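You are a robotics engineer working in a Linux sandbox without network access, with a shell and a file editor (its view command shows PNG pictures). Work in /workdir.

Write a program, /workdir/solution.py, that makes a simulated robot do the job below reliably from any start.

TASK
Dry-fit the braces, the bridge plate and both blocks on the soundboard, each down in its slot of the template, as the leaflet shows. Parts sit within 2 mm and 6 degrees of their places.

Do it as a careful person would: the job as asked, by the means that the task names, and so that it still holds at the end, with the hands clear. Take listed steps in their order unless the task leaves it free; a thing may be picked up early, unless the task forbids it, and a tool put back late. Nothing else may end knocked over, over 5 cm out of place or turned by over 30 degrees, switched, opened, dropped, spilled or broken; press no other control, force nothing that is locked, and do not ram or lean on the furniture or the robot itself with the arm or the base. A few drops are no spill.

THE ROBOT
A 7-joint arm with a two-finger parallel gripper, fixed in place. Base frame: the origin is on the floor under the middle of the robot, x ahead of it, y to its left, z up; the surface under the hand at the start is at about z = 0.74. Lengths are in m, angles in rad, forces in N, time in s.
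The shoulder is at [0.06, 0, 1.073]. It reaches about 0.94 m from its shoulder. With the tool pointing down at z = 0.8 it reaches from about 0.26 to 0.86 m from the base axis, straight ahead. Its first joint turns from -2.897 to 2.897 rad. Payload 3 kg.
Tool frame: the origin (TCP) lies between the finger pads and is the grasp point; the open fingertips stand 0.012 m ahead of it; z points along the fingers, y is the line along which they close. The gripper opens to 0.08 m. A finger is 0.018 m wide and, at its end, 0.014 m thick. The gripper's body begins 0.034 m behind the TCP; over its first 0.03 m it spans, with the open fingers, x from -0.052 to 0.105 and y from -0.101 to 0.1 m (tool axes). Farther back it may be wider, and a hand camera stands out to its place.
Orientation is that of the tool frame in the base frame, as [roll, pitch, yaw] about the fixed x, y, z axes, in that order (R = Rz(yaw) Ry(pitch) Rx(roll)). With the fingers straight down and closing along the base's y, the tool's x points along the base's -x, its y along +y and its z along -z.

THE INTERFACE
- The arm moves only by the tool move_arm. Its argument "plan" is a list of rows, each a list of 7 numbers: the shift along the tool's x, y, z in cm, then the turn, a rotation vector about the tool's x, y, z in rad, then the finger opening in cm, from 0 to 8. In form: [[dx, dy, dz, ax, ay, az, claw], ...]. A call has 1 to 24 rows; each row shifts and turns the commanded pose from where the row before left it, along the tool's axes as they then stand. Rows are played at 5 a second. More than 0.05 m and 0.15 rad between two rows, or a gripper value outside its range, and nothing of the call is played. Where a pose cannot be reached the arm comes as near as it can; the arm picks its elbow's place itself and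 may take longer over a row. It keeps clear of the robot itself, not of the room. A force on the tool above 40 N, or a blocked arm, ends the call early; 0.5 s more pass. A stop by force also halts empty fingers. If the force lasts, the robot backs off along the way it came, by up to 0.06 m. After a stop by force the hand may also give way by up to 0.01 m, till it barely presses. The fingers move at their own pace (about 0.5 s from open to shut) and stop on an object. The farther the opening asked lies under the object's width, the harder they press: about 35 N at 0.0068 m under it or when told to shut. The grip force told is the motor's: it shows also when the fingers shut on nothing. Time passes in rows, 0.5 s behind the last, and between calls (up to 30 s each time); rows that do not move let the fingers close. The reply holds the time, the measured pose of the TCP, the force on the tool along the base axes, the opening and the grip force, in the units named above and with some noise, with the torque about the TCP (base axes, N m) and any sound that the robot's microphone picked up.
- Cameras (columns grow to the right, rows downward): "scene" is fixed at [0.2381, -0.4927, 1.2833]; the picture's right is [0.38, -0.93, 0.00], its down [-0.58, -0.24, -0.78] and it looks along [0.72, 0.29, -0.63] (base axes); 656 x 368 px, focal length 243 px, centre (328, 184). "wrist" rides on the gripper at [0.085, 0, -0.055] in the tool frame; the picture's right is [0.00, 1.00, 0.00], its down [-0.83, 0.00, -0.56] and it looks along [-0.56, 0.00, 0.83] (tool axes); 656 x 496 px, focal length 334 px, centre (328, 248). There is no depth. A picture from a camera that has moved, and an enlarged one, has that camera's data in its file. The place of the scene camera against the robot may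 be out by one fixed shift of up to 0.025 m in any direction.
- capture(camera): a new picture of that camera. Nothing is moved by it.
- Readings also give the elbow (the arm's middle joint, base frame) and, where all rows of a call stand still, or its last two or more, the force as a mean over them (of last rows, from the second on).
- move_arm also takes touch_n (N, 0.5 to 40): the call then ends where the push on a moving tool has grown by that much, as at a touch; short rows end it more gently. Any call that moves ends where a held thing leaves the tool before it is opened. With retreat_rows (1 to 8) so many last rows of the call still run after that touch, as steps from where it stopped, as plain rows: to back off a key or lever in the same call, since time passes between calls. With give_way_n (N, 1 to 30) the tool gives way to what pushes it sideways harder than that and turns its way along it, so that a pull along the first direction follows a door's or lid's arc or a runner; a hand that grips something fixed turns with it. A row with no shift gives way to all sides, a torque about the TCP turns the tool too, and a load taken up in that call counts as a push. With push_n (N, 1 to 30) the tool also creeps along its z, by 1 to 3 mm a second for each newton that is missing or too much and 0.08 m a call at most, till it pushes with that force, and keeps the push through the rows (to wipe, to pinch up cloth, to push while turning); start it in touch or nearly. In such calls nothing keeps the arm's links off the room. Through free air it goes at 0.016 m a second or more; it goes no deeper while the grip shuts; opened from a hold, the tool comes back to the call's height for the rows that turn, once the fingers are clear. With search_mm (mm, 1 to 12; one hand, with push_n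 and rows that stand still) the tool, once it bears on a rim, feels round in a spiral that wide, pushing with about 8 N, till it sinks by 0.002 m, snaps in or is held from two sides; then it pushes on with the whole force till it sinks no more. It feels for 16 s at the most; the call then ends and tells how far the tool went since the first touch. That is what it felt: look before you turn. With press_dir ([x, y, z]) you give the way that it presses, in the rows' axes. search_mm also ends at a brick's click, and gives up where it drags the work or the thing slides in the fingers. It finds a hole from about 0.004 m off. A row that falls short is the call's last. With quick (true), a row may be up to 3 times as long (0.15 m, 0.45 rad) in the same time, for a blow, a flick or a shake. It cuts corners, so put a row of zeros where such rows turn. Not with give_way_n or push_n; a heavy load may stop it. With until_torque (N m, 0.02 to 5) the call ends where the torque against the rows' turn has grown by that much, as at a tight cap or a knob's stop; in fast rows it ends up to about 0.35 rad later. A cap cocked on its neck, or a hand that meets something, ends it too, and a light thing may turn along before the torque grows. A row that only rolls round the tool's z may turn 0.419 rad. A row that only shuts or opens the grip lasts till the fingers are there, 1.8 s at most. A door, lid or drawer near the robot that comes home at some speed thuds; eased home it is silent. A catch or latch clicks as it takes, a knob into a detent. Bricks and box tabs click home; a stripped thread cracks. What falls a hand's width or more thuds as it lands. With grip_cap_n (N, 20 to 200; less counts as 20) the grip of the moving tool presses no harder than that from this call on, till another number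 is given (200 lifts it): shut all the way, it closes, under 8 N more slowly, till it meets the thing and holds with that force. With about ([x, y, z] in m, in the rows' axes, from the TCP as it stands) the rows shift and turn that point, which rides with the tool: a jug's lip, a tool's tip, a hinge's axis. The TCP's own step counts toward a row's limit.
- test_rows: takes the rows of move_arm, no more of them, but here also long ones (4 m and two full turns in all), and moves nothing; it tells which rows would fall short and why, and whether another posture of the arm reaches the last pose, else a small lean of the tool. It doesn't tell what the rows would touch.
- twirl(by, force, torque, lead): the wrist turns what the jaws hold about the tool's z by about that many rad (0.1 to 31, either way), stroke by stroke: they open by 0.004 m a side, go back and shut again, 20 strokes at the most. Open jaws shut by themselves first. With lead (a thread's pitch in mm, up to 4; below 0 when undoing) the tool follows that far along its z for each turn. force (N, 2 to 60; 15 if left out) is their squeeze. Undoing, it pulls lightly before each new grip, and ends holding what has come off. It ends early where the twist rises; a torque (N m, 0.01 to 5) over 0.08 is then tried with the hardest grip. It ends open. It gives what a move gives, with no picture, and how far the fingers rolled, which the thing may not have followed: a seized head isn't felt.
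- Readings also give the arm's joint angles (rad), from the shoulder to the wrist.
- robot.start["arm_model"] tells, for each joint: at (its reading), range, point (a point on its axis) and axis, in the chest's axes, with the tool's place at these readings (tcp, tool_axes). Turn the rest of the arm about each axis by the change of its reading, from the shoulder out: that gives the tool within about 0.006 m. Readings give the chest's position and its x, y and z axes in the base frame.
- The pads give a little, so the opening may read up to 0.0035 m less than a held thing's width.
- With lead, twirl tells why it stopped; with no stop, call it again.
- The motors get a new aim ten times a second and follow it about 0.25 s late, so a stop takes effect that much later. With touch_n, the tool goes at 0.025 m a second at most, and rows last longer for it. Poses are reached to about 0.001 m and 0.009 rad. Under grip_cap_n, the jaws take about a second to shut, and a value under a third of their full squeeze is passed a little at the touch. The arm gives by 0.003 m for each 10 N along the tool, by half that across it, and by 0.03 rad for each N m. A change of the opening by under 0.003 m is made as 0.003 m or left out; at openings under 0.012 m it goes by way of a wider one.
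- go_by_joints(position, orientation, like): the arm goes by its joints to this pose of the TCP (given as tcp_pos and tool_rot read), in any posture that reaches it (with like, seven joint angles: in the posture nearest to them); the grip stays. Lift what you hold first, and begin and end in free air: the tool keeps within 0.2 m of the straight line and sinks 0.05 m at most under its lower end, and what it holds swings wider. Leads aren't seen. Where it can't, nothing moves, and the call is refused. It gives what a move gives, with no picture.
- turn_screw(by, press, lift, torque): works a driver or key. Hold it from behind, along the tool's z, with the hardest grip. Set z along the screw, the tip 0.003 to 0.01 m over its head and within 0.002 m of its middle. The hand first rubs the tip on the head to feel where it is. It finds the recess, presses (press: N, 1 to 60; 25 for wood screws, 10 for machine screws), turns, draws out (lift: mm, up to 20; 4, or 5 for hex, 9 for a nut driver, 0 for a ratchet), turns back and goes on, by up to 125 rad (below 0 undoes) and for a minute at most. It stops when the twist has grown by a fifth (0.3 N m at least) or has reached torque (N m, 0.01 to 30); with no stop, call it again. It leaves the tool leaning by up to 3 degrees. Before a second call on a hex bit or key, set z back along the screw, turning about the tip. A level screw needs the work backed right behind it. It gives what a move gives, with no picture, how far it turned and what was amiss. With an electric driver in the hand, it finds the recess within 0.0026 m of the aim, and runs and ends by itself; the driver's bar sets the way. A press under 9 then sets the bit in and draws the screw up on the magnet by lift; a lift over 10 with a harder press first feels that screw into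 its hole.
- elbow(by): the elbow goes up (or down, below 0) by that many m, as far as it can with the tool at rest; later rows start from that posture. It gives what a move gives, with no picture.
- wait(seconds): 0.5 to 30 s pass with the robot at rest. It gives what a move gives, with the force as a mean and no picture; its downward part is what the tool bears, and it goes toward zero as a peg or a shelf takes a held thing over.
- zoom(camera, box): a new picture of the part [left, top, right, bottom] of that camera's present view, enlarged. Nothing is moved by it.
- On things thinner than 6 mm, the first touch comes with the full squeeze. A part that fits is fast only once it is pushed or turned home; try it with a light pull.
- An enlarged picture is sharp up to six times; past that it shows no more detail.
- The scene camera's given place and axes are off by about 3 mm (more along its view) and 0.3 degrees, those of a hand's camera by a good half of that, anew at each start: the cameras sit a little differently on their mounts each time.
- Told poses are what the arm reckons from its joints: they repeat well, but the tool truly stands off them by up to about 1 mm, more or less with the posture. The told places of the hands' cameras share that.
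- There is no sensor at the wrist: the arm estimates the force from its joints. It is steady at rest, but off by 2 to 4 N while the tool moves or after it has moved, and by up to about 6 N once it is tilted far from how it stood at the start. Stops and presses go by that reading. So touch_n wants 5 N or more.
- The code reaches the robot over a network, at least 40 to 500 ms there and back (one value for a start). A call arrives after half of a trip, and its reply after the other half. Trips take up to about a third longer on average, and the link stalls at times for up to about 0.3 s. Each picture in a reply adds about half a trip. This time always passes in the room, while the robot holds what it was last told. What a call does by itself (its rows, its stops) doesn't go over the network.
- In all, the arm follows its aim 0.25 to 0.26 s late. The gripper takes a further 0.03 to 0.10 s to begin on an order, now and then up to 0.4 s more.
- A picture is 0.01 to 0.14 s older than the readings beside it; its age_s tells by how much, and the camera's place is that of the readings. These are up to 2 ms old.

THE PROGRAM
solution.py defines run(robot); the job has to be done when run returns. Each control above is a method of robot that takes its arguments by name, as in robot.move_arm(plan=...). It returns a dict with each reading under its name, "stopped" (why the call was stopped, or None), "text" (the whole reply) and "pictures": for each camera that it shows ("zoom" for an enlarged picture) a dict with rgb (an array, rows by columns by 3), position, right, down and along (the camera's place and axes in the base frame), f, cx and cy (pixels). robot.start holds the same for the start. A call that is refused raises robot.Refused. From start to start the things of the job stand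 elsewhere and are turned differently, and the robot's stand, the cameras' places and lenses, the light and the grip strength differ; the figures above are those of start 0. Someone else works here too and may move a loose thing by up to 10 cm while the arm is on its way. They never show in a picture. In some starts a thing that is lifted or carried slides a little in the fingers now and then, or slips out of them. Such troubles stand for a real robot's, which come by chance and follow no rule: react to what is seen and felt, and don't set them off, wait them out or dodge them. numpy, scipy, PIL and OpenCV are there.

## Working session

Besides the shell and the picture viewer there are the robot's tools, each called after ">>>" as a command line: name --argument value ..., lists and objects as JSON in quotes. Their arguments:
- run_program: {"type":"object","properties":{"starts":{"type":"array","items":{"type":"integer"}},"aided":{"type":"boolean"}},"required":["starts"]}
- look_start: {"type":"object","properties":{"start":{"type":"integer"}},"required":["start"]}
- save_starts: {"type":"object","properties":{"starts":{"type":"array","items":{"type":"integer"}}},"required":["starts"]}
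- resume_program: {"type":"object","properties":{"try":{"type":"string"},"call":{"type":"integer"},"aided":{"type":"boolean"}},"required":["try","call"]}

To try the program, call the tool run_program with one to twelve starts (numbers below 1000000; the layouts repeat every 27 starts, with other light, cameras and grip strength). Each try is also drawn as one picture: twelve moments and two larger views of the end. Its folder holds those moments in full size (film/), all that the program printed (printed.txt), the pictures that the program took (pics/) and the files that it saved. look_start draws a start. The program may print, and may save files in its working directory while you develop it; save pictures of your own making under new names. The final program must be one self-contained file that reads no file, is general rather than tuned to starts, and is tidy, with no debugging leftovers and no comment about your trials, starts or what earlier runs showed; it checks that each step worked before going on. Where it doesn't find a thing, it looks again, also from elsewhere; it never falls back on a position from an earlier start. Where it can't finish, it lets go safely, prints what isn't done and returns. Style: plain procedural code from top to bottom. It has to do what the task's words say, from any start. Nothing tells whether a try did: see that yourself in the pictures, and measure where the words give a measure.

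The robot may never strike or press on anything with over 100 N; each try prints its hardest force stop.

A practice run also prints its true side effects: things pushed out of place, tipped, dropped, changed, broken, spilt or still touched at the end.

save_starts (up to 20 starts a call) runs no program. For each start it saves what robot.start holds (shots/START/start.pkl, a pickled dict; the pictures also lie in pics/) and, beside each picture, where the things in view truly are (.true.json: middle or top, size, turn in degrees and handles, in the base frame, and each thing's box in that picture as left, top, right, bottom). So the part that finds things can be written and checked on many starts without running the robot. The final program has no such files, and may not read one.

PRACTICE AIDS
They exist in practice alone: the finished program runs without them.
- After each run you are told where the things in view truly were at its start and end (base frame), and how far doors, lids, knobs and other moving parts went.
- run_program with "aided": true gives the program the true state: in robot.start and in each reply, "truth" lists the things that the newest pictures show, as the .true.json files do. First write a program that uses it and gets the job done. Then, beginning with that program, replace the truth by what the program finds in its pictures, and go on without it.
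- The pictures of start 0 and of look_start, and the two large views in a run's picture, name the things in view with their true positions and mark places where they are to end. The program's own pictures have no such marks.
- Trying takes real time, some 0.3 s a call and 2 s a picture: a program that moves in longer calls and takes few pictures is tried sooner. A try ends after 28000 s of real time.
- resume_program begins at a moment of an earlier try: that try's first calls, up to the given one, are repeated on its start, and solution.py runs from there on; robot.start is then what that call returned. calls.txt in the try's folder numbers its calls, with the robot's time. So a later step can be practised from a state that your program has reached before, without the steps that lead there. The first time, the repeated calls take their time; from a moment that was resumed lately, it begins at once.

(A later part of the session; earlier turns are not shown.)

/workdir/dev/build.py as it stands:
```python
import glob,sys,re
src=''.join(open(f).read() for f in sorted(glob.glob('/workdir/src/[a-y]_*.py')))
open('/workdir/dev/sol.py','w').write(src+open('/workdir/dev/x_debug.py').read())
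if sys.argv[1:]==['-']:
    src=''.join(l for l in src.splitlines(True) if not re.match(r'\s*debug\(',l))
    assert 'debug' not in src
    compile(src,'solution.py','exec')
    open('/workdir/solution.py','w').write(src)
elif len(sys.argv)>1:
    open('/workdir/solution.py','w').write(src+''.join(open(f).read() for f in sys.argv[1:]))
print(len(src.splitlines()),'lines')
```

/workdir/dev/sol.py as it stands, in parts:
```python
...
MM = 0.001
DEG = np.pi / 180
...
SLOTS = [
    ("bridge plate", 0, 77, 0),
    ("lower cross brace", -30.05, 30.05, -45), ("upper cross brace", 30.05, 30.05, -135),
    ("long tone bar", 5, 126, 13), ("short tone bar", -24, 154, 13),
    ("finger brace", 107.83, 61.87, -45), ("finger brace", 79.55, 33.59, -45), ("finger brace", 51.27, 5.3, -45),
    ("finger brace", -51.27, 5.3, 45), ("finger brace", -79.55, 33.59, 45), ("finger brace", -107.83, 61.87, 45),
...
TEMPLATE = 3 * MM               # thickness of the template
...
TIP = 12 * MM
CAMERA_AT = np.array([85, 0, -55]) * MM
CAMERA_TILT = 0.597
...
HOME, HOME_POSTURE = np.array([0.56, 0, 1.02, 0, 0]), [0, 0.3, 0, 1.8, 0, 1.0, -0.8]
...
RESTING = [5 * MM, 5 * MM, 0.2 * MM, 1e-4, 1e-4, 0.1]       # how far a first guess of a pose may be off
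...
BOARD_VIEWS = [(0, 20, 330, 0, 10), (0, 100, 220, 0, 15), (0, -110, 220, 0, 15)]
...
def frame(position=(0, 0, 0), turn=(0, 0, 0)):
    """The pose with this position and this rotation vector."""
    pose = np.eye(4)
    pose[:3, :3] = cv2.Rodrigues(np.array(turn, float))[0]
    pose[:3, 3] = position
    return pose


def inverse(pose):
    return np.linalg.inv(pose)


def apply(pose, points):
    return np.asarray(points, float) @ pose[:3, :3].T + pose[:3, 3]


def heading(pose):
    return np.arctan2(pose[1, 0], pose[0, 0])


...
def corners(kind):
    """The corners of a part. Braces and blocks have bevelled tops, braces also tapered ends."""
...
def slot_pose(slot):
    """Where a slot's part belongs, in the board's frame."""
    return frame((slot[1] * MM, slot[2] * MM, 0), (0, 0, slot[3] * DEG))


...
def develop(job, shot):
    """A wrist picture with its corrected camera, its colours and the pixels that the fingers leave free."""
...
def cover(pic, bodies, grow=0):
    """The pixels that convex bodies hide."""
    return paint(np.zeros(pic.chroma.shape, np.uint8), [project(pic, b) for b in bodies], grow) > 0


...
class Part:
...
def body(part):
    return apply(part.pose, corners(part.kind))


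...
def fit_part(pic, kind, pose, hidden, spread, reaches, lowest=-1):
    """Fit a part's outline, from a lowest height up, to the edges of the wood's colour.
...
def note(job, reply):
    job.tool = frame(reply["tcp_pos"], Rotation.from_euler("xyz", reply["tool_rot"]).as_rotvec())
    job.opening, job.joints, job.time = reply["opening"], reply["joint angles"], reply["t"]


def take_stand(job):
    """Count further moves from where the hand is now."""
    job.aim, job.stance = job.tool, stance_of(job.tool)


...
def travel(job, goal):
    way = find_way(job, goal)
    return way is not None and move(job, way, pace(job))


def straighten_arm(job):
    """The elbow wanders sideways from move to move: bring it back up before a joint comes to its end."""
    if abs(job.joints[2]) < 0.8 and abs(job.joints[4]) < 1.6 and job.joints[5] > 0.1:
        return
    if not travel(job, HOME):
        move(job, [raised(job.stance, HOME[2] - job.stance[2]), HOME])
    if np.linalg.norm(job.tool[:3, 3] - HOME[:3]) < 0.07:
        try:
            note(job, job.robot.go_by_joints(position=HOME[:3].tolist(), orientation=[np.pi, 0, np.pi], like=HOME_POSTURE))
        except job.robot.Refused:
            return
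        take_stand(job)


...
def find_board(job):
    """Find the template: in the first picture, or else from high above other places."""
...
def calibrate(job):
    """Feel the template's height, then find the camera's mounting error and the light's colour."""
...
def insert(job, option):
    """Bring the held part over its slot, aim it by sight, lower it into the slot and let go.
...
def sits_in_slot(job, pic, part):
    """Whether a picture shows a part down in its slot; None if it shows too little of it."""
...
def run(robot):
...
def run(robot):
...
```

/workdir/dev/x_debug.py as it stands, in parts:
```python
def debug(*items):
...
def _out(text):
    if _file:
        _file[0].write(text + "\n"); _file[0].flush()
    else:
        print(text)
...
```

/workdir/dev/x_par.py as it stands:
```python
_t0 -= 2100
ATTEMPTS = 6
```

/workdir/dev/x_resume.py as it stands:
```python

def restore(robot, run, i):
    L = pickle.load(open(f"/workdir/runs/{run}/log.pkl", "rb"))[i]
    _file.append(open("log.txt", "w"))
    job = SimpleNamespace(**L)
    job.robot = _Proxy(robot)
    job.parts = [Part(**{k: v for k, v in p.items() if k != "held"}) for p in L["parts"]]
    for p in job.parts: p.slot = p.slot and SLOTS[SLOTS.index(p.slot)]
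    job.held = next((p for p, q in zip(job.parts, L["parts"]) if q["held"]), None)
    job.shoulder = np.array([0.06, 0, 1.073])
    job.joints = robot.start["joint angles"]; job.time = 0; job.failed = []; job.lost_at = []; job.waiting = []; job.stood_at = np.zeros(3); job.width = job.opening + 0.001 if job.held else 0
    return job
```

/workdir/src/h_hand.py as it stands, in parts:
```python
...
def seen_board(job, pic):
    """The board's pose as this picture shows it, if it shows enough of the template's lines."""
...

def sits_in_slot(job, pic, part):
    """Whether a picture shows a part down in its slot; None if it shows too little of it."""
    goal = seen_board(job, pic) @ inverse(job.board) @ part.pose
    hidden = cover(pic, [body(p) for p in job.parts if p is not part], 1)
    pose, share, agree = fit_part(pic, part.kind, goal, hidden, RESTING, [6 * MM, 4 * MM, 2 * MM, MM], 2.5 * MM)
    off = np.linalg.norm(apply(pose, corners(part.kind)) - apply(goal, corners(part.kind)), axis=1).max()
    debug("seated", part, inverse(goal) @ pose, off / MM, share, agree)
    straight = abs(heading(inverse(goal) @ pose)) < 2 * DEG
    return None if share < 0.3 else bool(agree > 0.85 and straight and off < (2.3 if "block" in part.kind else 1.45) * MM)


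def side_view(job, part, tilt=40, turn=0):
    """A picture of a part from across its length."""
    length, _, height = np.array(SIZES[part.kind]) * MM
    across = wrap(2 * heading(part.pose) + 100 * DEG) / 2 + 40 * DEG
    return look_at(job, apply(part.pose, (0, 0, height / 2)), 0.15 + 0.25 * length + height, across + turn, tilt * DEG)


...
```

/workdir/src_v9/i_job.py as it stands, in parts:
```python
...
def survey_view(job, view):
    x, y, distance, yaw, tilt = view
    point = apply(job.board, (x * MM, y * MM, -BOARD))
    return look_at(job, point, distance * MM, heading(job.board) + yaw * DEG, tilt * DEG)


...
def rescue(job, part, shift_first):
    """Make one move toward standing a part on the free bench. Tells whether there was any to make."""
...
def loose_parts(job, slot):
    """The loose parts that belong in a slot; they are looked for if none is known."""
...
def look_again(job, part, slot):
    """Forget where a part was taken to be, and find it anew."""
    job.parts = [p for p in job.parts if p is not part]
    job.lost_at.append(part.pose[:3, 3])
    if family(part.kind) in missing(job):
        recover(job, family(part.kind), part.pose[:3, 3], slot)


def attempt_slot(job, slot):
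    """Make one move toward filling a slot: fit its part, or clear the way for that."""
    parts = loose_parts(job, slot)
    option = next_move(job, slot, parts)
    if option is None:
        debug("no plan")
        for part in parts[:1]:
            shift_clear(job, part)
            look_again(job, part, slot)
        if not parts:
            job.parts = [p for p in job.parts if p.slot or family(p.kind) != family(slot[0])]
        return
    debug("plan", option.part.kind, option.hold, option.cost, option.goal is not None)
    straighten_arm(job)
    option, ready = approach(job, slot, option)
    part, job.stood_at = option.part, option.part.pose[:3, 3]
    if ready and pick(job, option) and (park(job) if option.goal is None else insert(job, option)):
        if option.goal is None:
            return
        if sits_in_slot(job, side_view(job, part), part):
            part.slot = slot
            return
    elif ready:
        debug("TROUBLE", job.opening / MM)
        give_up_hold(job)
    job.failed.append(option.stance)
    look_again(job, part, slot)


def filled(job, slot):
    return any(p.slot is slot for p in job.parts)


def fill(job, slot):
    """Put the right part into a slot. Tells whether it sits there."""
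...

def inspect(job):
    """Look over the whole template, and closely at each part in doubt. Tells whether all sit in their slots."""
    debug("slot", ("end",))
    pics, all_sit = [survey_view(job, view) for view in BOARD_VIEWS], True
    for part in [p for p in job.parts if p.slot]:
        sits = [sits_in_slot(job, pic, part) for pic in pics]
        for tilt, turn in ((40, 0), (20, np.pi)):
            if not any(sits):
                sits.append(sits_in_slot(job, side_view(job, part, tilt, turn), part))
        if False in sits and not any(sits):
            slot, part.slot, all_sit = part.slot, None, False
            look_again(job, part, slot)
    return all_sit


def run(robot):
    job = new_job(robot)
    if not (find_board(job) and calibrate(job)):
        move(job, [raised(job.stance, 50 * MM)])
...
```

View /workdir/pics/m111.png

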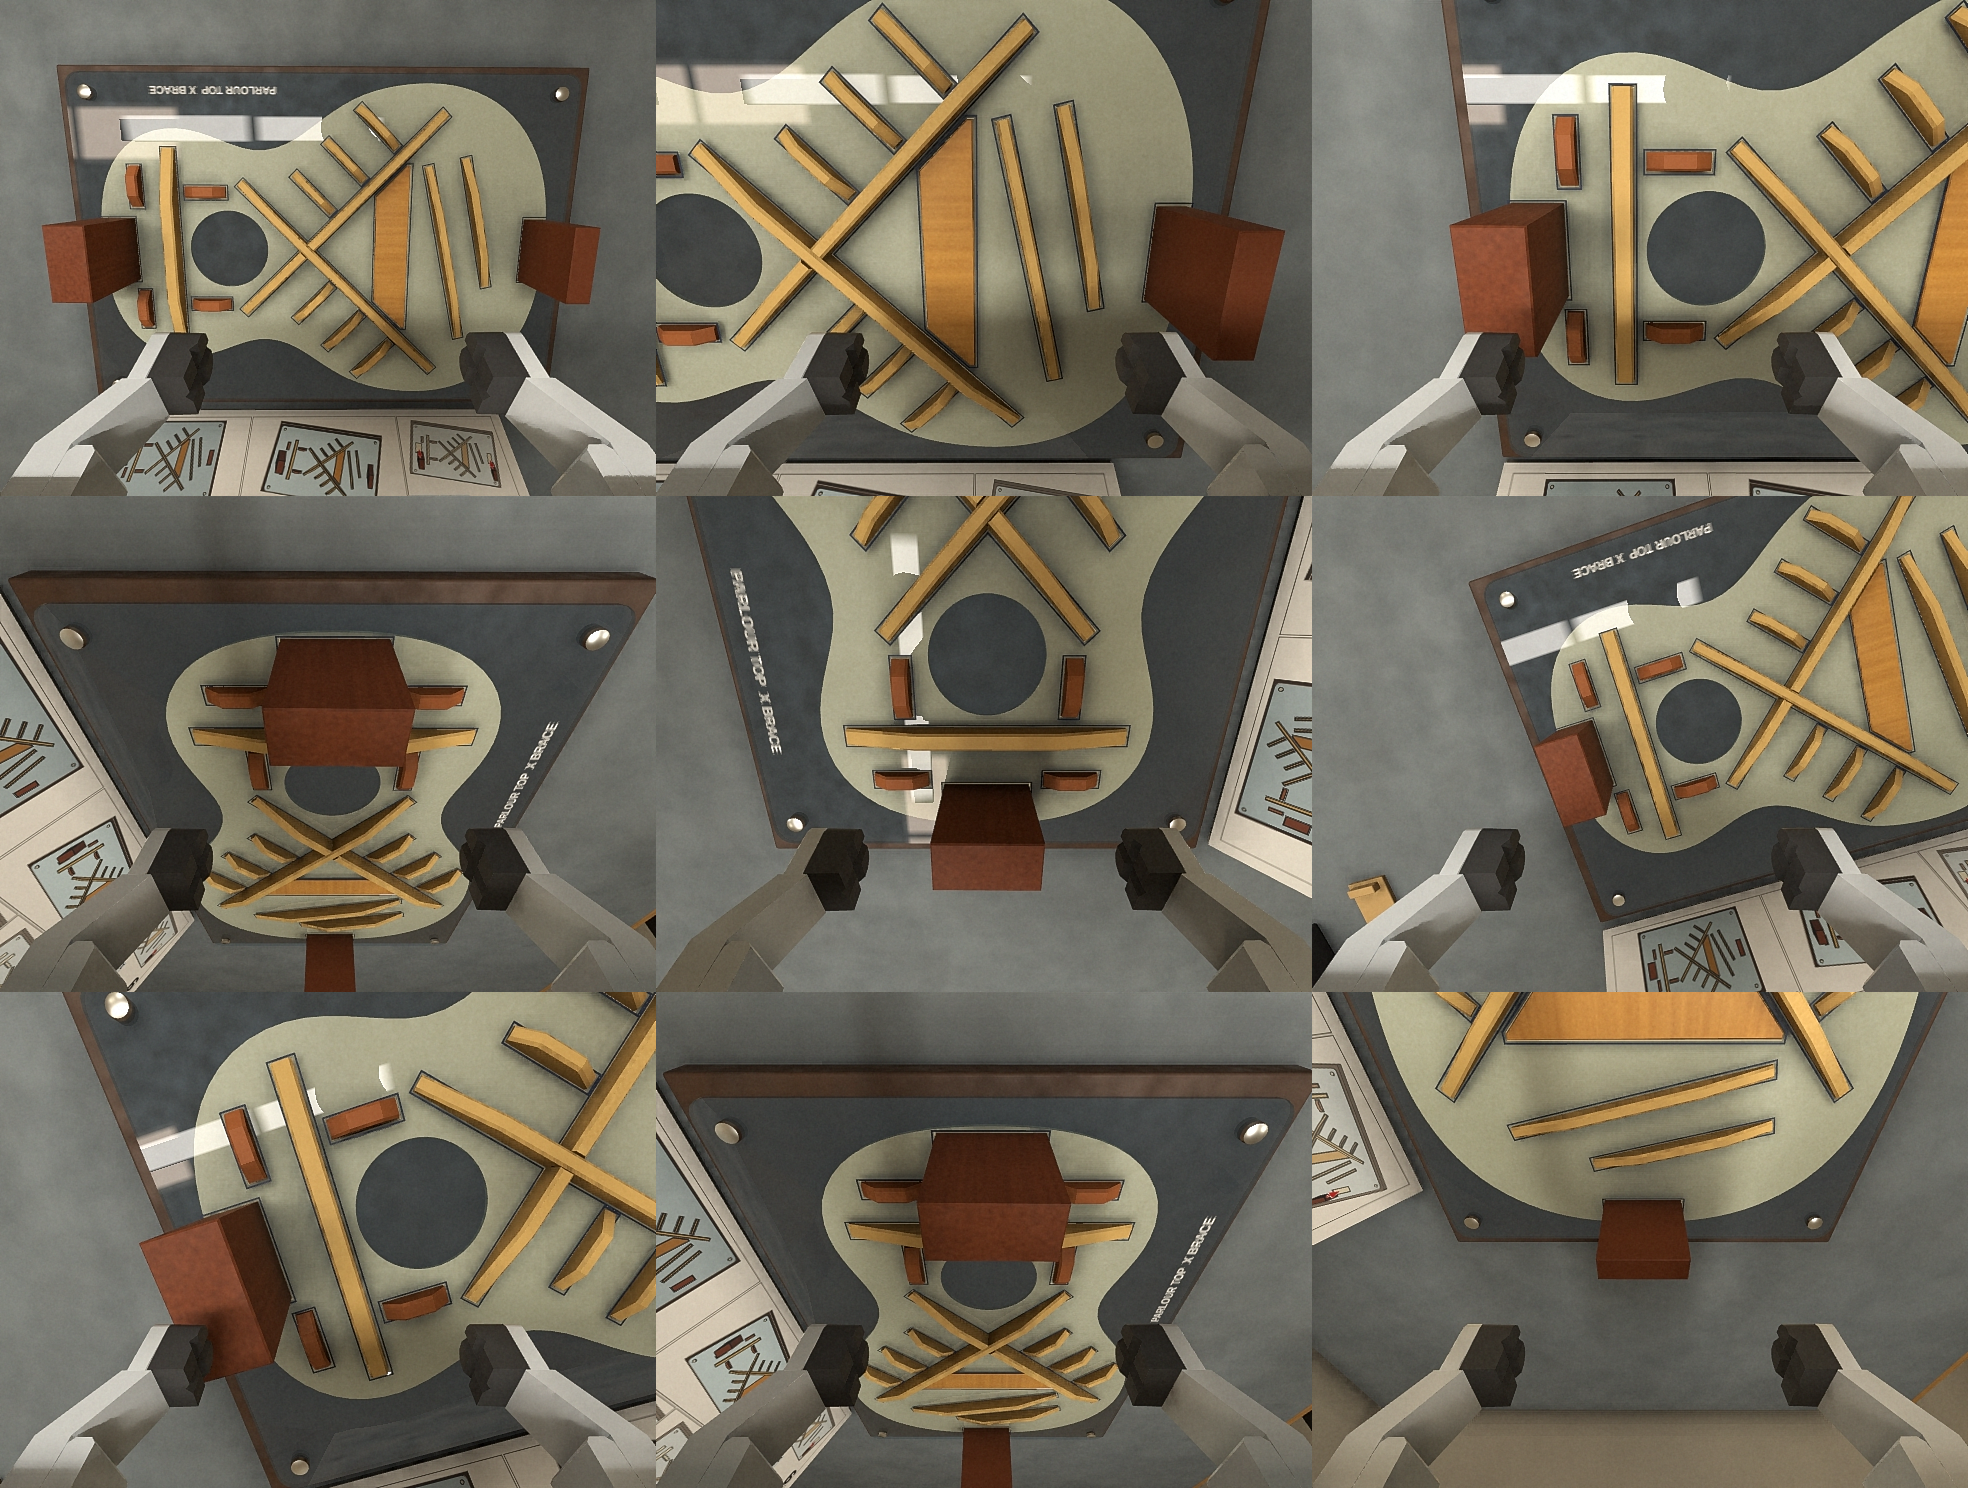

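```bash
cd /workdir; ls runs/077_start111/pics | head -12; cat runs/077_start111/pics/413_wrist.json; sed -n 1,30p dev/t_stray.py
```

```text
000_scene.json
000_scene.png
000_wrist.json
000_wrist.png
009_wrist.json
009_wrist.png
011_wrist.json
011_wrist.png
014_wrist.json
014_wrist.png
016_wrist.json
016_wrist.png
{"position": [0.6081, -0.1961, 0.9524], "right": [-0.0057, 1.0, -0.0004], "down": [0.9655, 0.0057, 0.2604], "along": [0.2604, 0.0011, -0.9655], "f": 334.4, "cx": 328.0, "cy": 248.0, "age_s": 0.026}from h import *
import sys
def replay2(run,i):
    run=glob.glob(f'/workdir/runs/{run}')[0]
    L=pickle.load(open(run+'/log.pkl','rb'))[i]
    for f in sorted(glob.glob(run+'/pics/*_wrist.json')):
        shot=json.load(open(f))
        if np.linalg.norm(np.array(shot['position'])-L['told'][:3,3])<1.5e-4: g=f;break
    shot['rgb']=np.array(Image.open(f.replace('.json','.png')).convert('RGB'))
    job=SimpleNamespace(**L); job.parts=[Part(**{k:v for k,v in p.items() if k!='held'}) for p in L['parts']]
    job.held=None; job.shoulder=np.array([0.06,0,1.073]); job.failed=[]; job.waiting=[]; job.stood_at=np.zeros(3)
    return job,develop(job,shot)
if __name__=='__main__':
    job,pic=replay2('068_start49',13)
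    near=apply(job.board,(-0.165,0.22,0))
    for m,p,seen,corner in stray_patches(job,pic,'short tone bar',near): print(apply(inverse(job.board),m)*1000,p.sum())
    print(apply(inverse(job.board),pic.camera[:3,3])*1000)
    for t in job.truth: print(t['name'],apply(inverse(job.board),t['centre'])*1000,t.get('tilt'))
    im=draw(pic,job.parts)
    im[cover(pic,[apply(job.board,span_corners(BOARD_SPAN))])]//=2
    mont([im],1)
```

```bash
cd /workdir; cat dev/h.py; cat > dev/t_insp.py <<'E'
"""Replay calibration and seat checks from the pictures of a clean run."""
import sys,glob,json
sys.path.insert(0,'/workdir/dev')
from PIL import Image
import sol
from sol import *
CAM=frame(CAMERA_AT); CAM[:3,:3]=np.column_stack([[0,1,0],[-np.cos(CAMERA_TILT),0,-np.sin(CAMERA_TILT)],[-np.sin(CAMERA_TILT),0,np.cos(CAMERA_TILT)]])
def shots(run):
    out={}
    for f in sorted(glob.glob(f'/workdir/runs/{run}/pics/*_wrist.json')):
        out[int(f.split('/')[-1][:3])]=f
    return out
def load(job,f):
    shot=json.load(open(f)); shot['rgb']=np.array(Image.open(f.replace('.json','.png')).convert('RGB'))
    told=frame(shot['position']); l,_,r=np.linalg.svd(np.column_stack([shot['right'],shot['down'],shot['along']])); told[:3,:3]=l@r
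    job.tool=told@inverse(CAM); return shot
def setup(run):
    S=shots(run); keys=list(S)
    job=SimpleNamespace(mount=np.eye(4),white=np.ones(3,np.float32),parts=[],held=None,opening=0.08,riser=None,claw=0.08,stance=np.zeros(5),joints=[0,0,0,0,0,1,0],shoulder=np.array([0.06,0,1.073]),failed=[],waiting=[])
    job.robot=SimpleNamespace(start={'pictures':{'wrist':load(job,S[0])}},wait=lambda **k:None)
    find_board(job)
    it=iter(keys[1:])
    saved={k:getattr(sol,k) for k in ('look_at','travel','move','note','straighten_arm')}
    sol.look_at=lambda job,*a:develop(job,load(job,S[next(it)]))
    sol.travel=lambda *a:True; sol.move=lambda job,w,s=0,touch_n=0:touch_n!=5; sol.straighten_arm=lambda j:None
    def n(job,r): job.tool=frame((0,0,0.7612+TIP+TEMPLATE))
    sol.note=n
    assert calibrate(job)
    for k,v in saved.items(): setattr(sol,k,v)
    job.parts=[Part(s[0],job.board@slot_pose(s),s) for s in SLOTS]
    return job,S
if __name__=='__main__':
    job,S=setup(sys.argv[1])
    for n in map(int,sys.argv[3:]):
        pic=develop(job,load(job,S[n])); print(n,sits_in_slot(job,pic,job.parts[int(sys.argv[2])]))
E
python3 dev/build.py; python3 dev/t_insp.py 077_start111 11 409 411 413 415 419 425
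```

```text
from sol import *
import pickle,time,json,glob
from PIL import Image
np.set_printoptions(precision=1,suppress=True,linewidth=200)
def truth(s):
    T=[]
    for f in glob.glob(f'/workdir/shots/{s%27}/pics/*.true.json')+glob.glob(f'/workdir/runs/01[12]_start{s%27}/pics/*.true.json'):
        for t in json.load(open(f))['things']:
            m=np.array(t['centre'])
            if not any(np.linalg.norm(m-u[1])<0.005 for u in T): T.append((t['name'],m,t['yaw']))
    return T
def draw(pic,parts,k=1):
    im=cv2.resize(np.clip(pic.rgb,0,255).astype(np.uint8),None,fx=k,fy=k,interpolation=cv2.INTER_CUBIC)
    for p in parts:
        uv=project(pic,body(p))*k-0.5; h=cv2.convexHull(np.int32(np.clip(uv,-3000,3000)*8))
        cv2.polylines(im,[h],True,(0,255,255),1,cv2.LINE_AA,3)
        cv2.putText(im,p.kind[:6],tuple(np.int32(np.clip(uv.mean(0),-99,3000)+(8,-8))),0,0.35,(255,0,255),1)
    return im
def mont(ims,cols,f='/workdir/pics/m.png'):
    ims=list(ims)
    while len(ims)%cols: ims.append(ims[0]*0)
    Image.fromarray(np.vstack([np.hstack(ims[i:i+cols]) for i in range(0,len(ims),cols)])).save(f)
def replay(run,i):
    run=glob.glob(f'/workdir/runs/{run}')[0]
    L=pickle.load(open(run+'/log.pkl','rb'))[i]
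    for f in sorted(glob.glob(run+'/pics/*_wrist.json'))[1:][i:]:
        shot=json.load(open(f))
        if np.linalg.norm(np.array(shot['position'])-L['told'][:3,3])<1.5e-4: break
    shot['rgb']=np.array(Image.open(f.replace('.json','.png')).convert('RGB'))
    job=SimpleNamespace(**L); job.parts=[Part(**{k:v for k,v in p.items() if k!='held'}) for p in L['parts']]
    job.held=next((p for p,q in zip(job.parts,L['parts']) if q['held']),None); job.shoulder=np.array([0.06,0,1.073]); job.failed=[]; job.waiting=[]; job.stood_at=np.zeros(3)
    return job,develop(job,shot)
1570 lines
board [0.0 0.0 0.0 | 0.0 0.0 0.0] 0
seated transv [-0.7 -1.4 0.0 | -0.0 -0.0 -0.0] 1.59 0.43 1.00
409 False
board [0.8 -0.6 0.0 | -0.0 -0.0 -0.0] 38
seated transv [-0.0 0.0 0.0 | -0.0 -0.0 -0.0] 0.00 0.02 0.00
411 None
board [-0.4 -0.4 0.2 | -0.0 -0.0 -0.0] 21
seated transv [-1.2 -0.9 0.1 | -0.0 -0.0 -0.1] 1.56 0.73 1.00
413 False
board [0.0 0.0 0.0 | 0.0 0.0 0.0] 0
seated transv [-1.6 -0.6 0.0 | 0.0 0.0 -0.1] 1.83 0.30 1.00
415 False
board [0.0 0.0 0.0 | 0.0 0.0 0.0] 0
seated transv [-1.7 -0.6 0.0 | -0.0 -0.0 -0.0] 1.77 0.72 1.00
419 False
board [0.0 0.0 0.0 | 0.0 0.0 0.0] 0
seated transv [-1.5 -1.0 -0.0 | 0.0 -0.0 -0.1] 1.86 0.36 1.00
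425 False
```

```bash
cd /workdir; python3 - <<'E'
import glob,re,numpy as np
first=[];endm=[]
for f in sorted(glob.glob('/workdir/runs/0[5-7]*_start*/log.txt')):
    end=False;count=0;cur=[]
    for l in open(f):
        if l.startswith("slot ('end"): end=True
        m=re.match(r'board \[.*\] (\d+)',l)
        if m: count=int(m[1])
        m=re.match(r'seated (\S+).*\[(\S+) (\S+) (\S+) \| (\S+) (\S+) (\S+)\] (\S+) (\S+) (\S+)',l)
        if m:
            v=list(map(float,m.groups()[1:]))
            if v[7]<0.3: continue
            (endm if end else first).append((m[1],count,v[6],abs(v[5]),v[8],f.split('/')[3]))
for name,R in (('first',first),('end',endm)):
    for lo,hi in ((0,35),(35,60),(60,9999)):
        for blk in (0,1):
            r=[x for x in R if lo<=x[1]<hi and (x[0] in('neck','tail'))==blk]
            if r:
                a=np.array([x[2:5] for x in r]); print(name,lo,'block' if blk else 'brace',len(r),'off',np.percentile(a[:,0],[50,90,99,100]).round(2),'yaw',np.percentile(a[:,1],[90,99,100]).round(1),'agree<.85',(a[:,2]<.85).sum())
print([x for x in first if x[1]<35])
E
```

```text
first 0 block 113 off [0.8  1.46 4.83 5.1 ] yaw [0.6 1.5 1.7] agree<.85 2
first 35 brace 1 off [0.47 0.47 0.47 0.47] yaw [0.3 0.3 0.3] agree<.85 0
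first 60 brace 902 off [0.58 0.75 2.61 7.36] yaw [0.5 1.3 5.6] agree<.85 0
end 0 brace 1312 off [0.65 1.16 1.68 2.83] yaw [0.6 1.  1.2] agree<.85 0
end 0 block 159 off [0.65 1.12 2.   2.98] yaw [0.5 0.8 0.9] agree<.85 0
end 35 brace 491 off [0.58 0.84 1.13 1.33] yaw [0.6 1.  1.2] agree<.85 0
end 35 block 45 off [0.6  0.84 1.18 1.25] yaw [0.6 0.9 0.9] agree<.85 0
[('neck', 22, 0.72, 0.1, 1.0, '051_start27'), ('tail', 0, 0.37, 0.2, 1.0, '051_start27'), ('neck', 28, 0.6, 0.2, 1.0, '051_start28'), ('tail', 0, 1.5, 0.9, 1.0, '051_start28'), ('neck', 27, 1.12, 0.0, 1.0, '051_start30'), ('tail', 0, 0.62, 0.7, 1.0, '051_start30'), ('neck', 26, 0.61, 0.1, 1.0, '051_start31'), ('tail', 0, 0.31, 0.1, 1.0, '051_start31'), ('neck', 27, 1.65, 0.5, 1.0, '051_start32'), ('tail', 0, 1.11, 0.4, 1.0, '051_start32'), ('neck', 24, 0.62, 0.1, 1.0, '051_start33'), ('tail', 0, 0.8, 0.2, 1.0, '051_start33'), ('neck', 27, 0.77, 0.1, 1.0, '051_start37'), ('tail', 0, 1.1, 0.1, 1.0, '051_start37'), ('neck', 26, 1.03, 0.0, 1.0, '051_start38'), ('tail', 0, 0.26, 0.1, 1.0, '051_start38'), ('neck', 26, 0.45, 0.3, 1.0, '051_start39'), ('tail', 0, 0.54, 0.0, 1.0, '051_start39'), ('neck', 26, 1.3, 0.3, 1.0, '051_start40'), ('tail', 0, 0.96, 0.4, 1.0, '051_start40'), ('neck', 26, 0.51, 0.2, 1.0, '051_start41'), ('tail', 0, 0.95, 0.2, 1.0, '051_start41'), ('neck', 23, 1.23, 0.2, 1.0, '052_start43'), ('tail', 0, 0.68, 0.1, 1.0, '052_start43'), ('neck', 22, 0.57, 0.2, 1.0, '052_start44'), ('tail', 0, 0.63, 0.2, 1.0, '052_start44'), ('neck', 25, 0.89, 0.1, 1.0, '052_start47'), ('tail', 0, 1.12, 0.2, 1.0, '052_start47'), ('neck', 23, 1.1, 0.3, 1.0, '052_start48'), ('tail', 0, 1.52, 0.5, 1.0, '052_start48'), ('neck', 21, 0.97, 0.2, 1.0, '052_start49'), ('tail', 0, 0.98, 0.4, 1.0, '052_start49'), ('neck', 28, 0.6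, 0.0, 1.0, '052_start58'), ('tail', 0, 0.55, 0.1, 1.0, '052_start58'), ('neck', 25, 1.62, 0.4, 1.0, '055_start54'), ('tail', 0, 0.34, 0.2, 1.0, '055_start54'), ('neck', 24, 0.52, 0.1, 1.0, '055_start57'), ('tail', 0, 0.74, 0.4, 1.0, '055_start57'), ('neck', 27, 2.95, 0.0, 1.0, '055_start60'), ('neck', 27, 3.14, 0.2, 1.0, '055_start60'), ('neck', 23, 1.71, 0.0, 1.0, '055_start60'), ('tail', 0, 0.54, 0.1, 1.0, '055_start60'), ('neck', 28, 1.26, 0.4, 1.0, '055_start61'), ('tail', 0, 0.75, 0.1, 1.0, '055_start61'), ('neck', 24, 1.21, 0.1, 1.0, '055_start66'), ('tail', 0, 0.55, 0.5, 1.0, '055_start66'), ('neck', 25, 1.04, 0.1, 1.0, '055_start67'), ('tail', 0, 5.06, 1.7, 0.78, '055_start67'), ('tail', 0, 5.1, 1.5, 0.79, '055_start67'), ('tail', 0, 0.62, 0.1, 1.0, '055_start67'), ('neck', 22, 0.78, 0.2, 1.0, '055_start68'), ('tail', 0, 0.59, 0.2, 1.0, '055_start68'), ('neck', 29, 0.8, 0.2, 1.0, '055_start69'), ('tail', 0, 0.37, 0.2, 1.0, '055_start69'), ('neck', 25, 0.37, 0.1, 1.0, '055_start71'), ('tail', 0, 0.6, 0.2, 1.0, '055_start71'), ('neck', 27, 0.69, 0.5, 1.0, '055_start74'), ('tail', 0, 0.84, 0.1, 1.0, '055_start74'), ('neck', 26, 0.47, 0.2, 1.0, '055_start78'), ('tail', 0, 0.52, 0.2, 1.0, '055_start78'), ('neck', 28, 0.83, 0.5, 1.0, '055_start85'), ('tail', 0, 0.79, 0.2, 1.0, '055_start85'), ('neck', 24, 0.77, 0.1, 1.0, '057_start60'), ('neck', 24, 0.85, 0.1, 1.0, '058_start60'), ('neck', 25, 1.3, 0.8, 1.0, '059_start60'), ('neck', 24, 0.92, 0.8, 1.0, '060_start60'), ('tail', 0, 0.46, 0.1, 1.0, '060_start60'), ('neck', 25, 0.46, 0.1, 1.0, '062_start60'), ('neck', 24, 0.91, 0.3, 1.0, '064_start29'), ('tail', 0, 0.98, 1.2, 1.0, '064_start29'), ('neck', 27, 1.04, 0.2, 1.0, '064_start34'), ('tail', 0, 0.47, 0.0, 1.0, '064_start34'), ('neck', 27, 0.47, 0.6, 1.0, '064_start35'),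 ('tail', 0, 0.77, 0.4, 1.0, '064_start35'), ('neck', 23, 1.39, 0.5, 1.0, '064_start36'), ('tail', 0, 0.25, 0.1, 1.0, '064_start36'), ('neck', 23, 0.4, 0.0, 1.0, '064_start49'), ('tail', 0, 0.99, 0.1, 1.0, '064_start49'), ('neck', 27, 0.21, 0.2, 1.0, '070_start45'), ('tail', 0, 0.96, 0.1, 1.0, '070_start45'), ('neck', 28, 0.98, 0.1, 1.0, '070_start46'), ('tail', 0, 1.43, 0.4, 1.0, '070_start46'), ('neck', 27, 1.47, 0.0, 1.0, '070_start50'), ('tail', 0, 1.03, 0.1, 1.0, '070_start50'), ('neck', 24, 0.22, 0.2, 1.0, '070_start52'), ('tail', 0, 1.08, 0.6, 1.0, '070_start52'), ('neck', 26, 0.61, 0.1, 1.0, '070_start53'), ('tail', 0, 1.12, 1.1, 1.0, '070_start53'), ('neck', 24, 1.22, 0.1, 1.0, '070_start55'), ('tail', 0, 0.97, 0.2, 1.0, '070_start55'), ('neck', 26, 0.81, 0.1, 1.0, '070_start56'), ('neck', 22, 0.9, 0.4, 1.0, '072_start59'), ('tail', 0, 0.69, 0.5, 1.0, '072_start59'), ('neck', 25, 0.27, 0.0, 1.0, '072_start62'), ('tail', 0, 0.43, 0.1, 1.0, '072_start62'), ('neck', 27, 1.86, 0.2, 1.0, '072_start63'), ('tail', 0, 1.21, 0.5, 1.0, '072_start63'), ('neck', 24, 0.67, 0.5, 1.0, '072_start64'), ('tail', 0, 0.68, 0.7, 1.0, '072_start64'), ('neck', 25, 0.42, 0.2, 1.0, '072_start65'), ('tail', 0, 0.75, 0.2, 1.0, '072_start65'), ('neck', 22, 1.59, 0.7, 1.0, '072_start70'), ('tail', 0, 0.5, 0.3, 1.0, '072_start70'), ('neck', 24, 1.04, 0.3, 1.0, '072_start73'), ('tail', 0, 1.14, 0.8, 1.0, '072_start73'), ('neck', 28, 0.33, 0.1, 1.0, '072_start75'), ('tail', 0, 0.6, 0.0, 1.0, '072_start75'), ('neck', 25, 0.63, 0.1, 1.0, '072_start76'), ('tail', 0, 0.73, 0.1, 1.0, '072_start76'), ('neck', 23, 1.42, 0.4, 1.0, '072_start77'), ('tail', 0, 1.12, 0.4, 1.0, '072_start77'), ('neck', 26, 0.83, 0.3, 1.0, '072_start79'), ('tail', 0, 0.8, 0.3, 1.0, '072_start79')]
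```

```bash
cd /workdir; python3 - <<'E'
p='/workdir/src/h_hand.py'
s=open(p).read()
old=s[s.index('def sits_in_slot('):s.index('def side_view(')]
new='''def sits_in_slot(job, pic, part):
    """Whether a picture shows a part down in its slot; None if it shows too little of it.

    The measure is finer where the picture also shows the template's lines.
    """
    board = seen_board(job, pic)
    goal = board @ inverse(job.board) @ part.pose
    hidden = cover(pic, [body(p) for p in job.parts if p is not part], 1)
    pose, share, agree = fit_part(pic, part.kind, goal, hidden, RESTING, [6 * MM, 4 * MM, 2 * MM, MM], 2.5 * MM)
    off = np.linalg.norm(apply(pose, corners(part.kind)) - apply(goal, corners(part.kind)), axis=1).max()
    allowed = (2.6 if board is job.board or "block" in part.kind else 1.45) * MM
    debug("seated", part, inverse(goal) @ pose, off / MM, share, agree)
    return None if share < 0.3 else bool(agree > 0.85 and off < allowed and abs(heading(inverse(goal) @ pose)) < 2 * DEG)


'''
s=s.replace(old,new)
open(p,'w').write(s)
p='/workdir/src/i_job.py'
s=open(p).read()
old='''def attempt_slot(job, slot):
    """Make one move toward filling a slot: fit its part, or clear the way for that."""
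    parts = loose_parts(job, slot)
'''
new='''def clear_blocks(job, slot):
    """A fitted block leaves the hand no room at the slots beside it, so it goes back on the bench meanwhile."""
    for block in [p for p in job.parts if p.slot and "block" in p.kind]:
        if np.hypot(block.slot[1] - slot[1], block.slot[2] - slot[2]) < 120:
            its_slot, block.slot = block.slot, None
            rescue(job, block, False)
            look_again(job, block, its_slot)


def attempt_slot(job, slot):
    """Make one move toward filling a slot: fit its part, or clear the way for that."""
    clear_blocks(job, slot)
    parts = loose_parts(job, slot)
'''
assert old in s
s=s.replace(old,new)
open(p,'w').write(s)
E
python3 dev/build.py; python3 dev/t_insp.py 077_start111 11 409 413 419 | grep -v "^board\|^seated"
python3 -c "
import pickle
L=pickle.load(open('runs/072_start59/log.pkl','rb'))
print(len(L),L[-1]['call'], sum(p['slot'] is not None for p in L[-1]['parts']))"; tail -3 runs/072_start59/calls.txt
cat > dev/x_exp10.py <<'E'

def run(robot):
    job = restore(robot, "072_start59", -1); note(job, robot.start); take_stand(job)
    try:
        for kind in ("transverse bar", "short tone bar"):
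            part = next(p for p in job.parts if p.kind == kind)
            pose = part.pose; debug("slot", ("out",))
            _out("FAULT %s" % rescue(job, part, False))
            part.pose, part.kind = pose, kind
        for _ in range(3):
            if not all(fill(job, slot) for slot in SLOTS) or inspect(job):
                break
        travel(job, HOME)
        print([slot[0] for slot in SLOTS if not filled(job, slot)])
    except Exception:
        print(traceback.format_exc())
E
printf '_t0 -= 2100\n' > dev/x_par.py; python3 dev/build.py dev/x_debug.py dev/x_par.py dev/x_resume.py dev/x_exp10.py
```

```text
1584 lines
409 True
413 True
419 True
64 321 18
320 819.1 s move_arm
321 819.2 s capture
322 824.3 s move_arm
1584 lines
```

>>> resume_program --try "072_start59" --call 321 --aided true

```text
start 59: the program ran to its end; ended at 1061 s after 99 calls; force stops 0; side effects: none; picture: runs/078_start59/film.png
truly, at the start (base frame, m): lower cross brace middle [0.635, 0.203, 0.748], turned -9.0 degrees; upper cross brace middle [0.666, 0.256, 0.747], turned -2.0 degrees; transverse bar middle [0.705, 0.295, 0.747], turned 2.0 degrees; long tone bar middle [0.691, 0.332, 0.746], turned 3.0 degrees; short tone bar middle [0.683, 0.408, 0.746], turned -30.0 degrees; finger brace middle [0.475, -0.339, 0.746], turned 0.0 degrees; finger brace middle [0.698, -0.331, 0.746], turned 16.0 degrees; finger brace middle [0.585, -0.388, 0.746], turned 10.0 degrees; finger brace middle [0.578, -0.343, 0.746], turned -25.0 degrees; finger brace middle [0.532, -0.426, 0.746], turned -32.0 degrees; finger brace middle [0.664, -0.394, 0.746], turned 0.0 degrees; cedar brace middle [0.508, -0.367, 0.745], turned -11.0 degrees; cedar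 brace middle [0.607, -0.454, 0.745], turned 7.0 degrees; cedar brace middle [0.472, -0.494, 0.745], turned -10.0 degrees; cedar brace middle [0.605, -0.542, 0.745], turned -21.0 degrees; neck block middle [0.773, -0.336, 0.774], turned -97.0 degrees
truly, at the end (base frame, m): lower cross brace middle [0.635, -0.055, 0.768], turned -45.0 degrees; upper cross brace middle [0.695, -0.055, 0.768], turned -135.0 degrees; transverse bar middle [0.634, -0.443, 0.747], turned 44.0 degrees; long tone bar middle [0.67, 0.042, 0.767], turned 13.0 degrees; short tone bar middle [0.641, 0.069, 0.767], turned 13.0 degrees; finger brace middle [0.585, -0.051, 0.767], turned 45.0 degrees; finger brace middle [0.557, -0.023, 0.767], turned 45.0 degrees; finger brace middle [0.716, -0.079, 0.767], turned -45.0 degrees; finger brace middle [0.614, -0.079, 0.767], turned 45.0 degrees; finger brace middle [0.772, -0.023, 0.767], turned -45.0 degrees; finger brace middle [0.744, -0.051, 0.767], turned -45.0 degrees; cedar brace middle [0.608, -0.238, 0.766], turned 0.0 degrees; cedar brace middle [0.722, -0.237, 0.766], turned 0.0 degrees; cedar brace middle [0.613, -0.176, 0.766], turned -90.0 degrees; cedar brace middle [0.717, -0.176, 0.766], turned -90.0 degrees; neck block middle [0.665, -0.257, 0.795], turned -90.0 degrees
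[]
```

```bash
cd /workdir; grep -v "^    #" runs/078*/log.txt | grep -v "^board\|  stray" | sed 's/^seated \(.\{6\}\).*\] \([0-9.]*\) [0-9.]* \([0-9.]*\)$/s \1 \2 \3/' | cut -c1-100 | tr '\n' ';' | sed 's/  pic /p/g; s/slot (/\nslot (/g' | grep -v "^slot ([^;]*;$" | cut -c1-1200
```

```text
slot ('out',);FAULT True;
slot ('out',);FAULT True;
slot ('end',);p0;p1;p2;s cedar  0.33 1.00;s cedar  1.73 1.00;s cedar  1.21 1.00;s cedar  1.28 1.00;s cedar  0.00 0.00;s cedar  1.07 1.00;s cedar  0.96 1.00;s cedar  0.00 0.00;s cedar  0.50 1.00;s tail b 0.89 1.00;s tail b 0.62 1.00;s tail b 0.00 0.00;s cedar  0.81 1.00;s cedar  0.00 0.00;s cedar  0.22 1.00;s neck b 0.77 1.00;s neck b 0.00 0.00;s neck b 0.83 1.00;s bridge 0.82 1.00;s bridge 0.49 1.00;s bridge 0.81 1.00;s finger 0.95 1.00;s finger 0.65 1.00;s finger 0.85 1.00;s finger 0.96 1.00;s finger 0.43 1.00;s finger 0.68 1.00;s finger 1.06 1.00;s finger 0.85 1.00;s finger 0.90 1.00;s finger 0.82 1.00;s finger 0.61 1.00;s finger 1.00 1.00;s finger 0.74 1.00;s finger 0.54 1.00;s finger 0.71 1.00;s finger 0.34 1.00;s finger 0.83 1.00;s finger 0.00 0.00;s lower  1.07 1.00;s lower  0.45 1.00;s lower  0.91 1.00;s upper  1.13 1.00;s upper  0.33 1.00;s upper  0.73 1.00;s transv 9.11 0.42;s transv 0.00 0.00;s transv 1.70 0.90;s long t 1.73 1.00;s long t 0.78 1.00;s long t 0.00 0.00;s short  4.34 0.71;s short  2.53 0.72;s short  0.00 0.00;p3;s short  8.72 0.52;p4;s short  3.49 0.70;p5;p6;found short tone bar [-120.1 321.3 -20.8 | -0.0 -0.0 -0.3] False;p7;  back? 1.00 0.56;
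slot ('short tone bar', -24, 154, 13);p8;p9;found tail block [29.5 439.4 -20.8 | 0.0 0.0 0.3] False;plan short tone bar [-0.0 0.0 16.8 | 0.0 180.0 0.0] 0.08 True;p10;p11;held [0.2 0.5 0.0 | 0.0 0.0 -0.1] 0.63 1.00 [1 1];down [0.3 0.0 0.6 | -0.2 -0.1 -0.0];STOP<3: it sank and bears again, or is held from t>;feel [ 0.4 -0.6 -0.4];p12;s short  0.56 1.00;
slot ('tail block', 0, 207, 0);plan tail block [0.0 -0.0 52.0 | -180.0 0.0 0.0] 0.01 True;p13;p14;held [-0.4 0.1 0.0 | -0.0 0.0 0.2] 0.65 1.00 [1 1];down [-0.6 0.4 0.9 | 0.3 0.2 0.2];p15;s tail b 0.80 1.00;
slot ('end',);p16;p17;p18;s cedar  0.12 1.00;s cedar  1.26 1.00;s cedar  0.99 1.00;s cedar  1.61 1.00;s cedar  0.00 0.00;s cedar  1.06 1.00;s cedar  0.97 1.00;s cedar  0.00 0.00;s cedar  0.99 1.00;s cedar  1.11 1.00;s cedar  0.00 0.00;s cedar  0.34 1.00;s neck b 0.50 1.00;s neck b 0.00 0.00;s neck b 0.75 1.00;s bridge 0.69 1.00;s bridge 0.76 1.00;s bridge 1.53 1.00;s finger 0.74 1.00;s finger 0.76 1.00;s finger 0.97 1.00;s finger 1.02 1.00;s finger 0.84 1.00;s finger 0.92 1.00;s finger 1.04 1.00;s finger 0.88 1.00;s finger 1.14 0.95;s finger 0.91 1.00;s finger 0.56 1.00;s finger 1.20 1.00;s finger 1.06 1.00;s finger 0.56 1.00;s finger 0.64 1.00;s finger 0.34 1.00;s finger 0.44 1.00;s finger 0.00 0.00;s lower  1.13 1.00;s lower  0.43 1.00;s lower  1.07 1.00;s upper  1.06 1.00;s upper  0.74 1.00;s upper  1.16 0.99;s transv 5.83 0.32;s transv 0.00 0.00;s transv 1.14 0.97;s long t 1.78 1.00;s long t 0.77 1.00;s long t 0.00 0.00;s short  0.68 1.00;s short  0.71 1.00;s short  0.00 0.00;s tail b 1.34 1.00;s tail b 0.91 1.00;s tail b 0.00 0.00;
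```

```bash
cd /workdir; python3 - <<'E'
p='/workdir/src/i_job.py'
s=open(p).read()
old=s[s.index('def inspect('):s.index('def run(')]
new='''def inspect(job):
    """Look over the whole template. Tells whether all parts sit in their slots.

    From straight above an empty slot looks like its part, so where there is any doubt side views decide.
    """
    debug("slot", ("end",))
    pics, all_sit = [survey_view(job, view) for view in BOARD_VIEWS], True
    for part in [p for p in job.parts if p.slot]:
        sits = {sits_in_slot(job, pic, part) for pic in pics} - {None}
        if sits != {True}:
            sits = {sits_in_slot(job, side_view(job, part, 35, turn), part) for turn in (0, np.pi)} - {None}
        if sits == {False}:
            slot, part.slot, all_sit = part.slot, None, False
            look_again(job, part, slot)
    return all_sit


'''
s=s.replace(old,new)
open(p,'w').write(s)
E
python3 dev/build.py dev/x_debug.py dev/x_par.py dev/x_resume.py dev/x_exp10.py
```

```text
1586 lines
```

>>> resume_program --try "072_start59" --call 321 --aided true

```text
start 59: the program ran to its end; ended at 1179 s after 151 calls; force stops 0; side effects: none; picture: runs/079_start59/film.png
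truly, at the start (base frame, m): lower cross brace middle [0.635, 0.203, 0.748], turned -9.0 degrees; upper cross brace middle [0.666, 0.256, 0.747], turned -2.0 degrees; transverse bar middle [0.705, 0.295, 0.747], turned 2.0 degrees; long tone bar middle [0.691, 0.332, 0.746], turned 3.0 degrees; short tone bar middle [0.683, 0.408, 0.746], turned -30.0 degrees; finger brace middle [0.475, -0.339, 0.746], turned 0.0 degrees; finger brace middle [0.698, -0.331, 0.746], turned 16.0 degrees; finger brace middle [0.585, -0.388, 0.746], turned 10.0 degrees; finger brace middle [0.578, -0.343, 0.746], turned -25.0 degrees; finger brace middle [0.532, -0.426, 0.746], turned -32.0 degrees; finger brace middle [0.664, -0.394, 0.746], turned 0.0 degrees; cedar brace middle [0.508, -0.367, 0.745], turned -11.0 degrees; cedar brace middle [0.607, -0.454, 0.745], turned 7.0 degrees; cedar brace middle [0.472, -0.494, 0.745], turned -10.0 degrees; cedar brace middle [0.605, -0.542, 0.745], turned -21.0 degrees; neck block middle [0.773, -0.336, 0.774], turned -97.0 degrees
truly, at the end (base frame, m): lower cross brace middle [0.635, -0.055, 0.768], turned -45.0 degrees; upper cross brace middle [0.695, -0.055, 0.768], turned -135.0 degrees; transverse bar middle [0.665, -0.207, 0.768], turned 0.0 degrees; long tone bar middle [0.67, 0.042, 0.767], turned 13.0 degrees; short tone bar middle [0.641, 0.069, 0.767], turned 13.0 degrees; finger brace middle [0.585, -0.051, 0.767], turned 45.0 degrees; finger brace middle [0.557, -0.023, 0.767], turned 45.0 degrees; finger brace middle [0.716, -0.079, 0.767], turned -45.0 degrees; finger brace middle [0.614, -0.079, 0.767], turned 45.0 degrees; finger brace middle [0.772, -0.023, 0.767], turned -45.0 degrees; finger brace middle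 [0.744, -0.051, 0.767], turned -45.0 degrees; cedar brace middle [0.608, -0.238, 0.766], turned 0.0 degrees; cedar brace middle [0.722, -0.237, 0.766], turned 0.0 degrees; cedar brace middle [0.613, -0.176, 0.766], turned -90.0 degrees; cedar brace middle [0.717, -0.176, 0.766], turned -90.0 degrees; neck block middle [0.665, -0.257, 0.795], turned -90.0 degrees
[]
```

```bash
cd /workdir; grep -v "^    #" runs/079*/log.txt | grep -v "^board\|  stray" | sed 's/^seated \(.\{6\}\).*\] \([0-9.]*\) [0-9.]* \([0-9.]*\)$/s \1 \2 \3/' | grep -v "^s \(cedar\|finger\|lower\|upper\|bridge\|long\).* [01]\.[0-9]* [01].00" | cut -c1-100 | tr '\n' ';' | sed 's/  pic /p/g; s/slot (/\nslot (/g' | grep -v "^slot ([^;]*;$" | cut -c1-1200
```

```text
slot ('out',);FAULT True;
slot ('out',);FAULT True;
slot ('end',);p0;p1;p2;s tail b 0.59 1.00;s tail b 0.58 1.00;s tail b 0.00 0.00;s neck b 0.79 1.00;s neck b 0.00 0.00;s neck b 0.90 1.00;s finger 0.94 0.95;s lower  1.01 0.99;s upper  0.68 0.97;s transv 0.00 0.00;s transv 0.00 0.00;s transv 1.48 0.91;p3;s transv 12.61 0.35;p4;s transv 9.08 0.30;p5;p6;found transverse bar [-28.9 -359.9 -20.8 | -0.0 -0.0 45.3] False;p7;  back? 1.00 0.51;s short  4.22 0.66;s short  2.13 0.75;s short  0.00 0.00;p8;s short  7.00 0.57;p9;s short  15.39 0.67;p10;p11;found short tone bar [-119.8 320.0 -20.9 | 0.0 0.0 0.1] False;p12;  back? 1.00 0.54;
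slot ('short tone bar', -24, 154, 13);p13;p14;found tail block [-1.9 439.8 -20.9 | 0.0 0.0 -0.5] False;plan short tone bar [-0.0 0.0 16.8 | 0.0 180.0 0.0] 0.08 True;p15;p16;held [0.1 0.9 -0.0 | -0.0 0.0 0.1] 0.63 1.00 [1 1];down [-0.0 -0.5 -0.4 | -0.1 0.0 0.2];p17;s short  0.71 1.00;
slot ('transverse bar', 0, -122, 0);p18;p19;found neck block [-209.9 -359.4 -20.9 | 0.0 -0.0 45.0] False;plan transverse bar [-9.8 0.0 16.8 | 0.0 180.0 0.0] 0.48 True;p20;p21;held [0.0 0.7 0.0 | -0.0 0.0 -0.2] 0.74 1.00 [0 0];down [0.0 -0.0 0.5 | 0.2 0.1 -0.1];feel [ 0.1 -0.2 -0.8];p22;s transv 0.51 1.00;
slot ('neck block', 0, -172, 0);plan neck block [-0.0 0.0 52.0 | 0.0 180.0 0.0] 0.26 True;p23;p24;held [-1.0 0.4 0.0 | 0.0 -0.0 0.1] 0.63 1.00 [1 1];down [-0.1 -0.1 0.2 | -0.2 0.1 -0.2];p25;s neck b 0.48 1.00;
slot ('tail block', 0, 207, 0);plan tail block [0.0 -0.0 52.0 | -180.0 0.0 0.0] 0.00 True;p26;p27;held [-0.8 0.4 0.0 | -0.0 0.0 0.2] 0.65 1.00 [1 1];down [-0.9 -0.1 0.2 | -0.0 0.3 0.1];p28;s tail b 0.95 1.00;
slot ('end',);p29;p30;p31;s lower  0.97 0.97;s upper  1.17 0.98;s transv 0.62 1.00;s transv 0.00 0.00;s transv 0.64 1.00;s short  0.61 1.00;s short  0.34 1.00;s short  0.00 0.00;s tail b 1.20 1.00;s tail b 0.99 1.00;s tail b 0.00 0.00;s neck b 0.59 1.00;s neck b 0.00 0.00;s neck b 0.78 1.00;
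```

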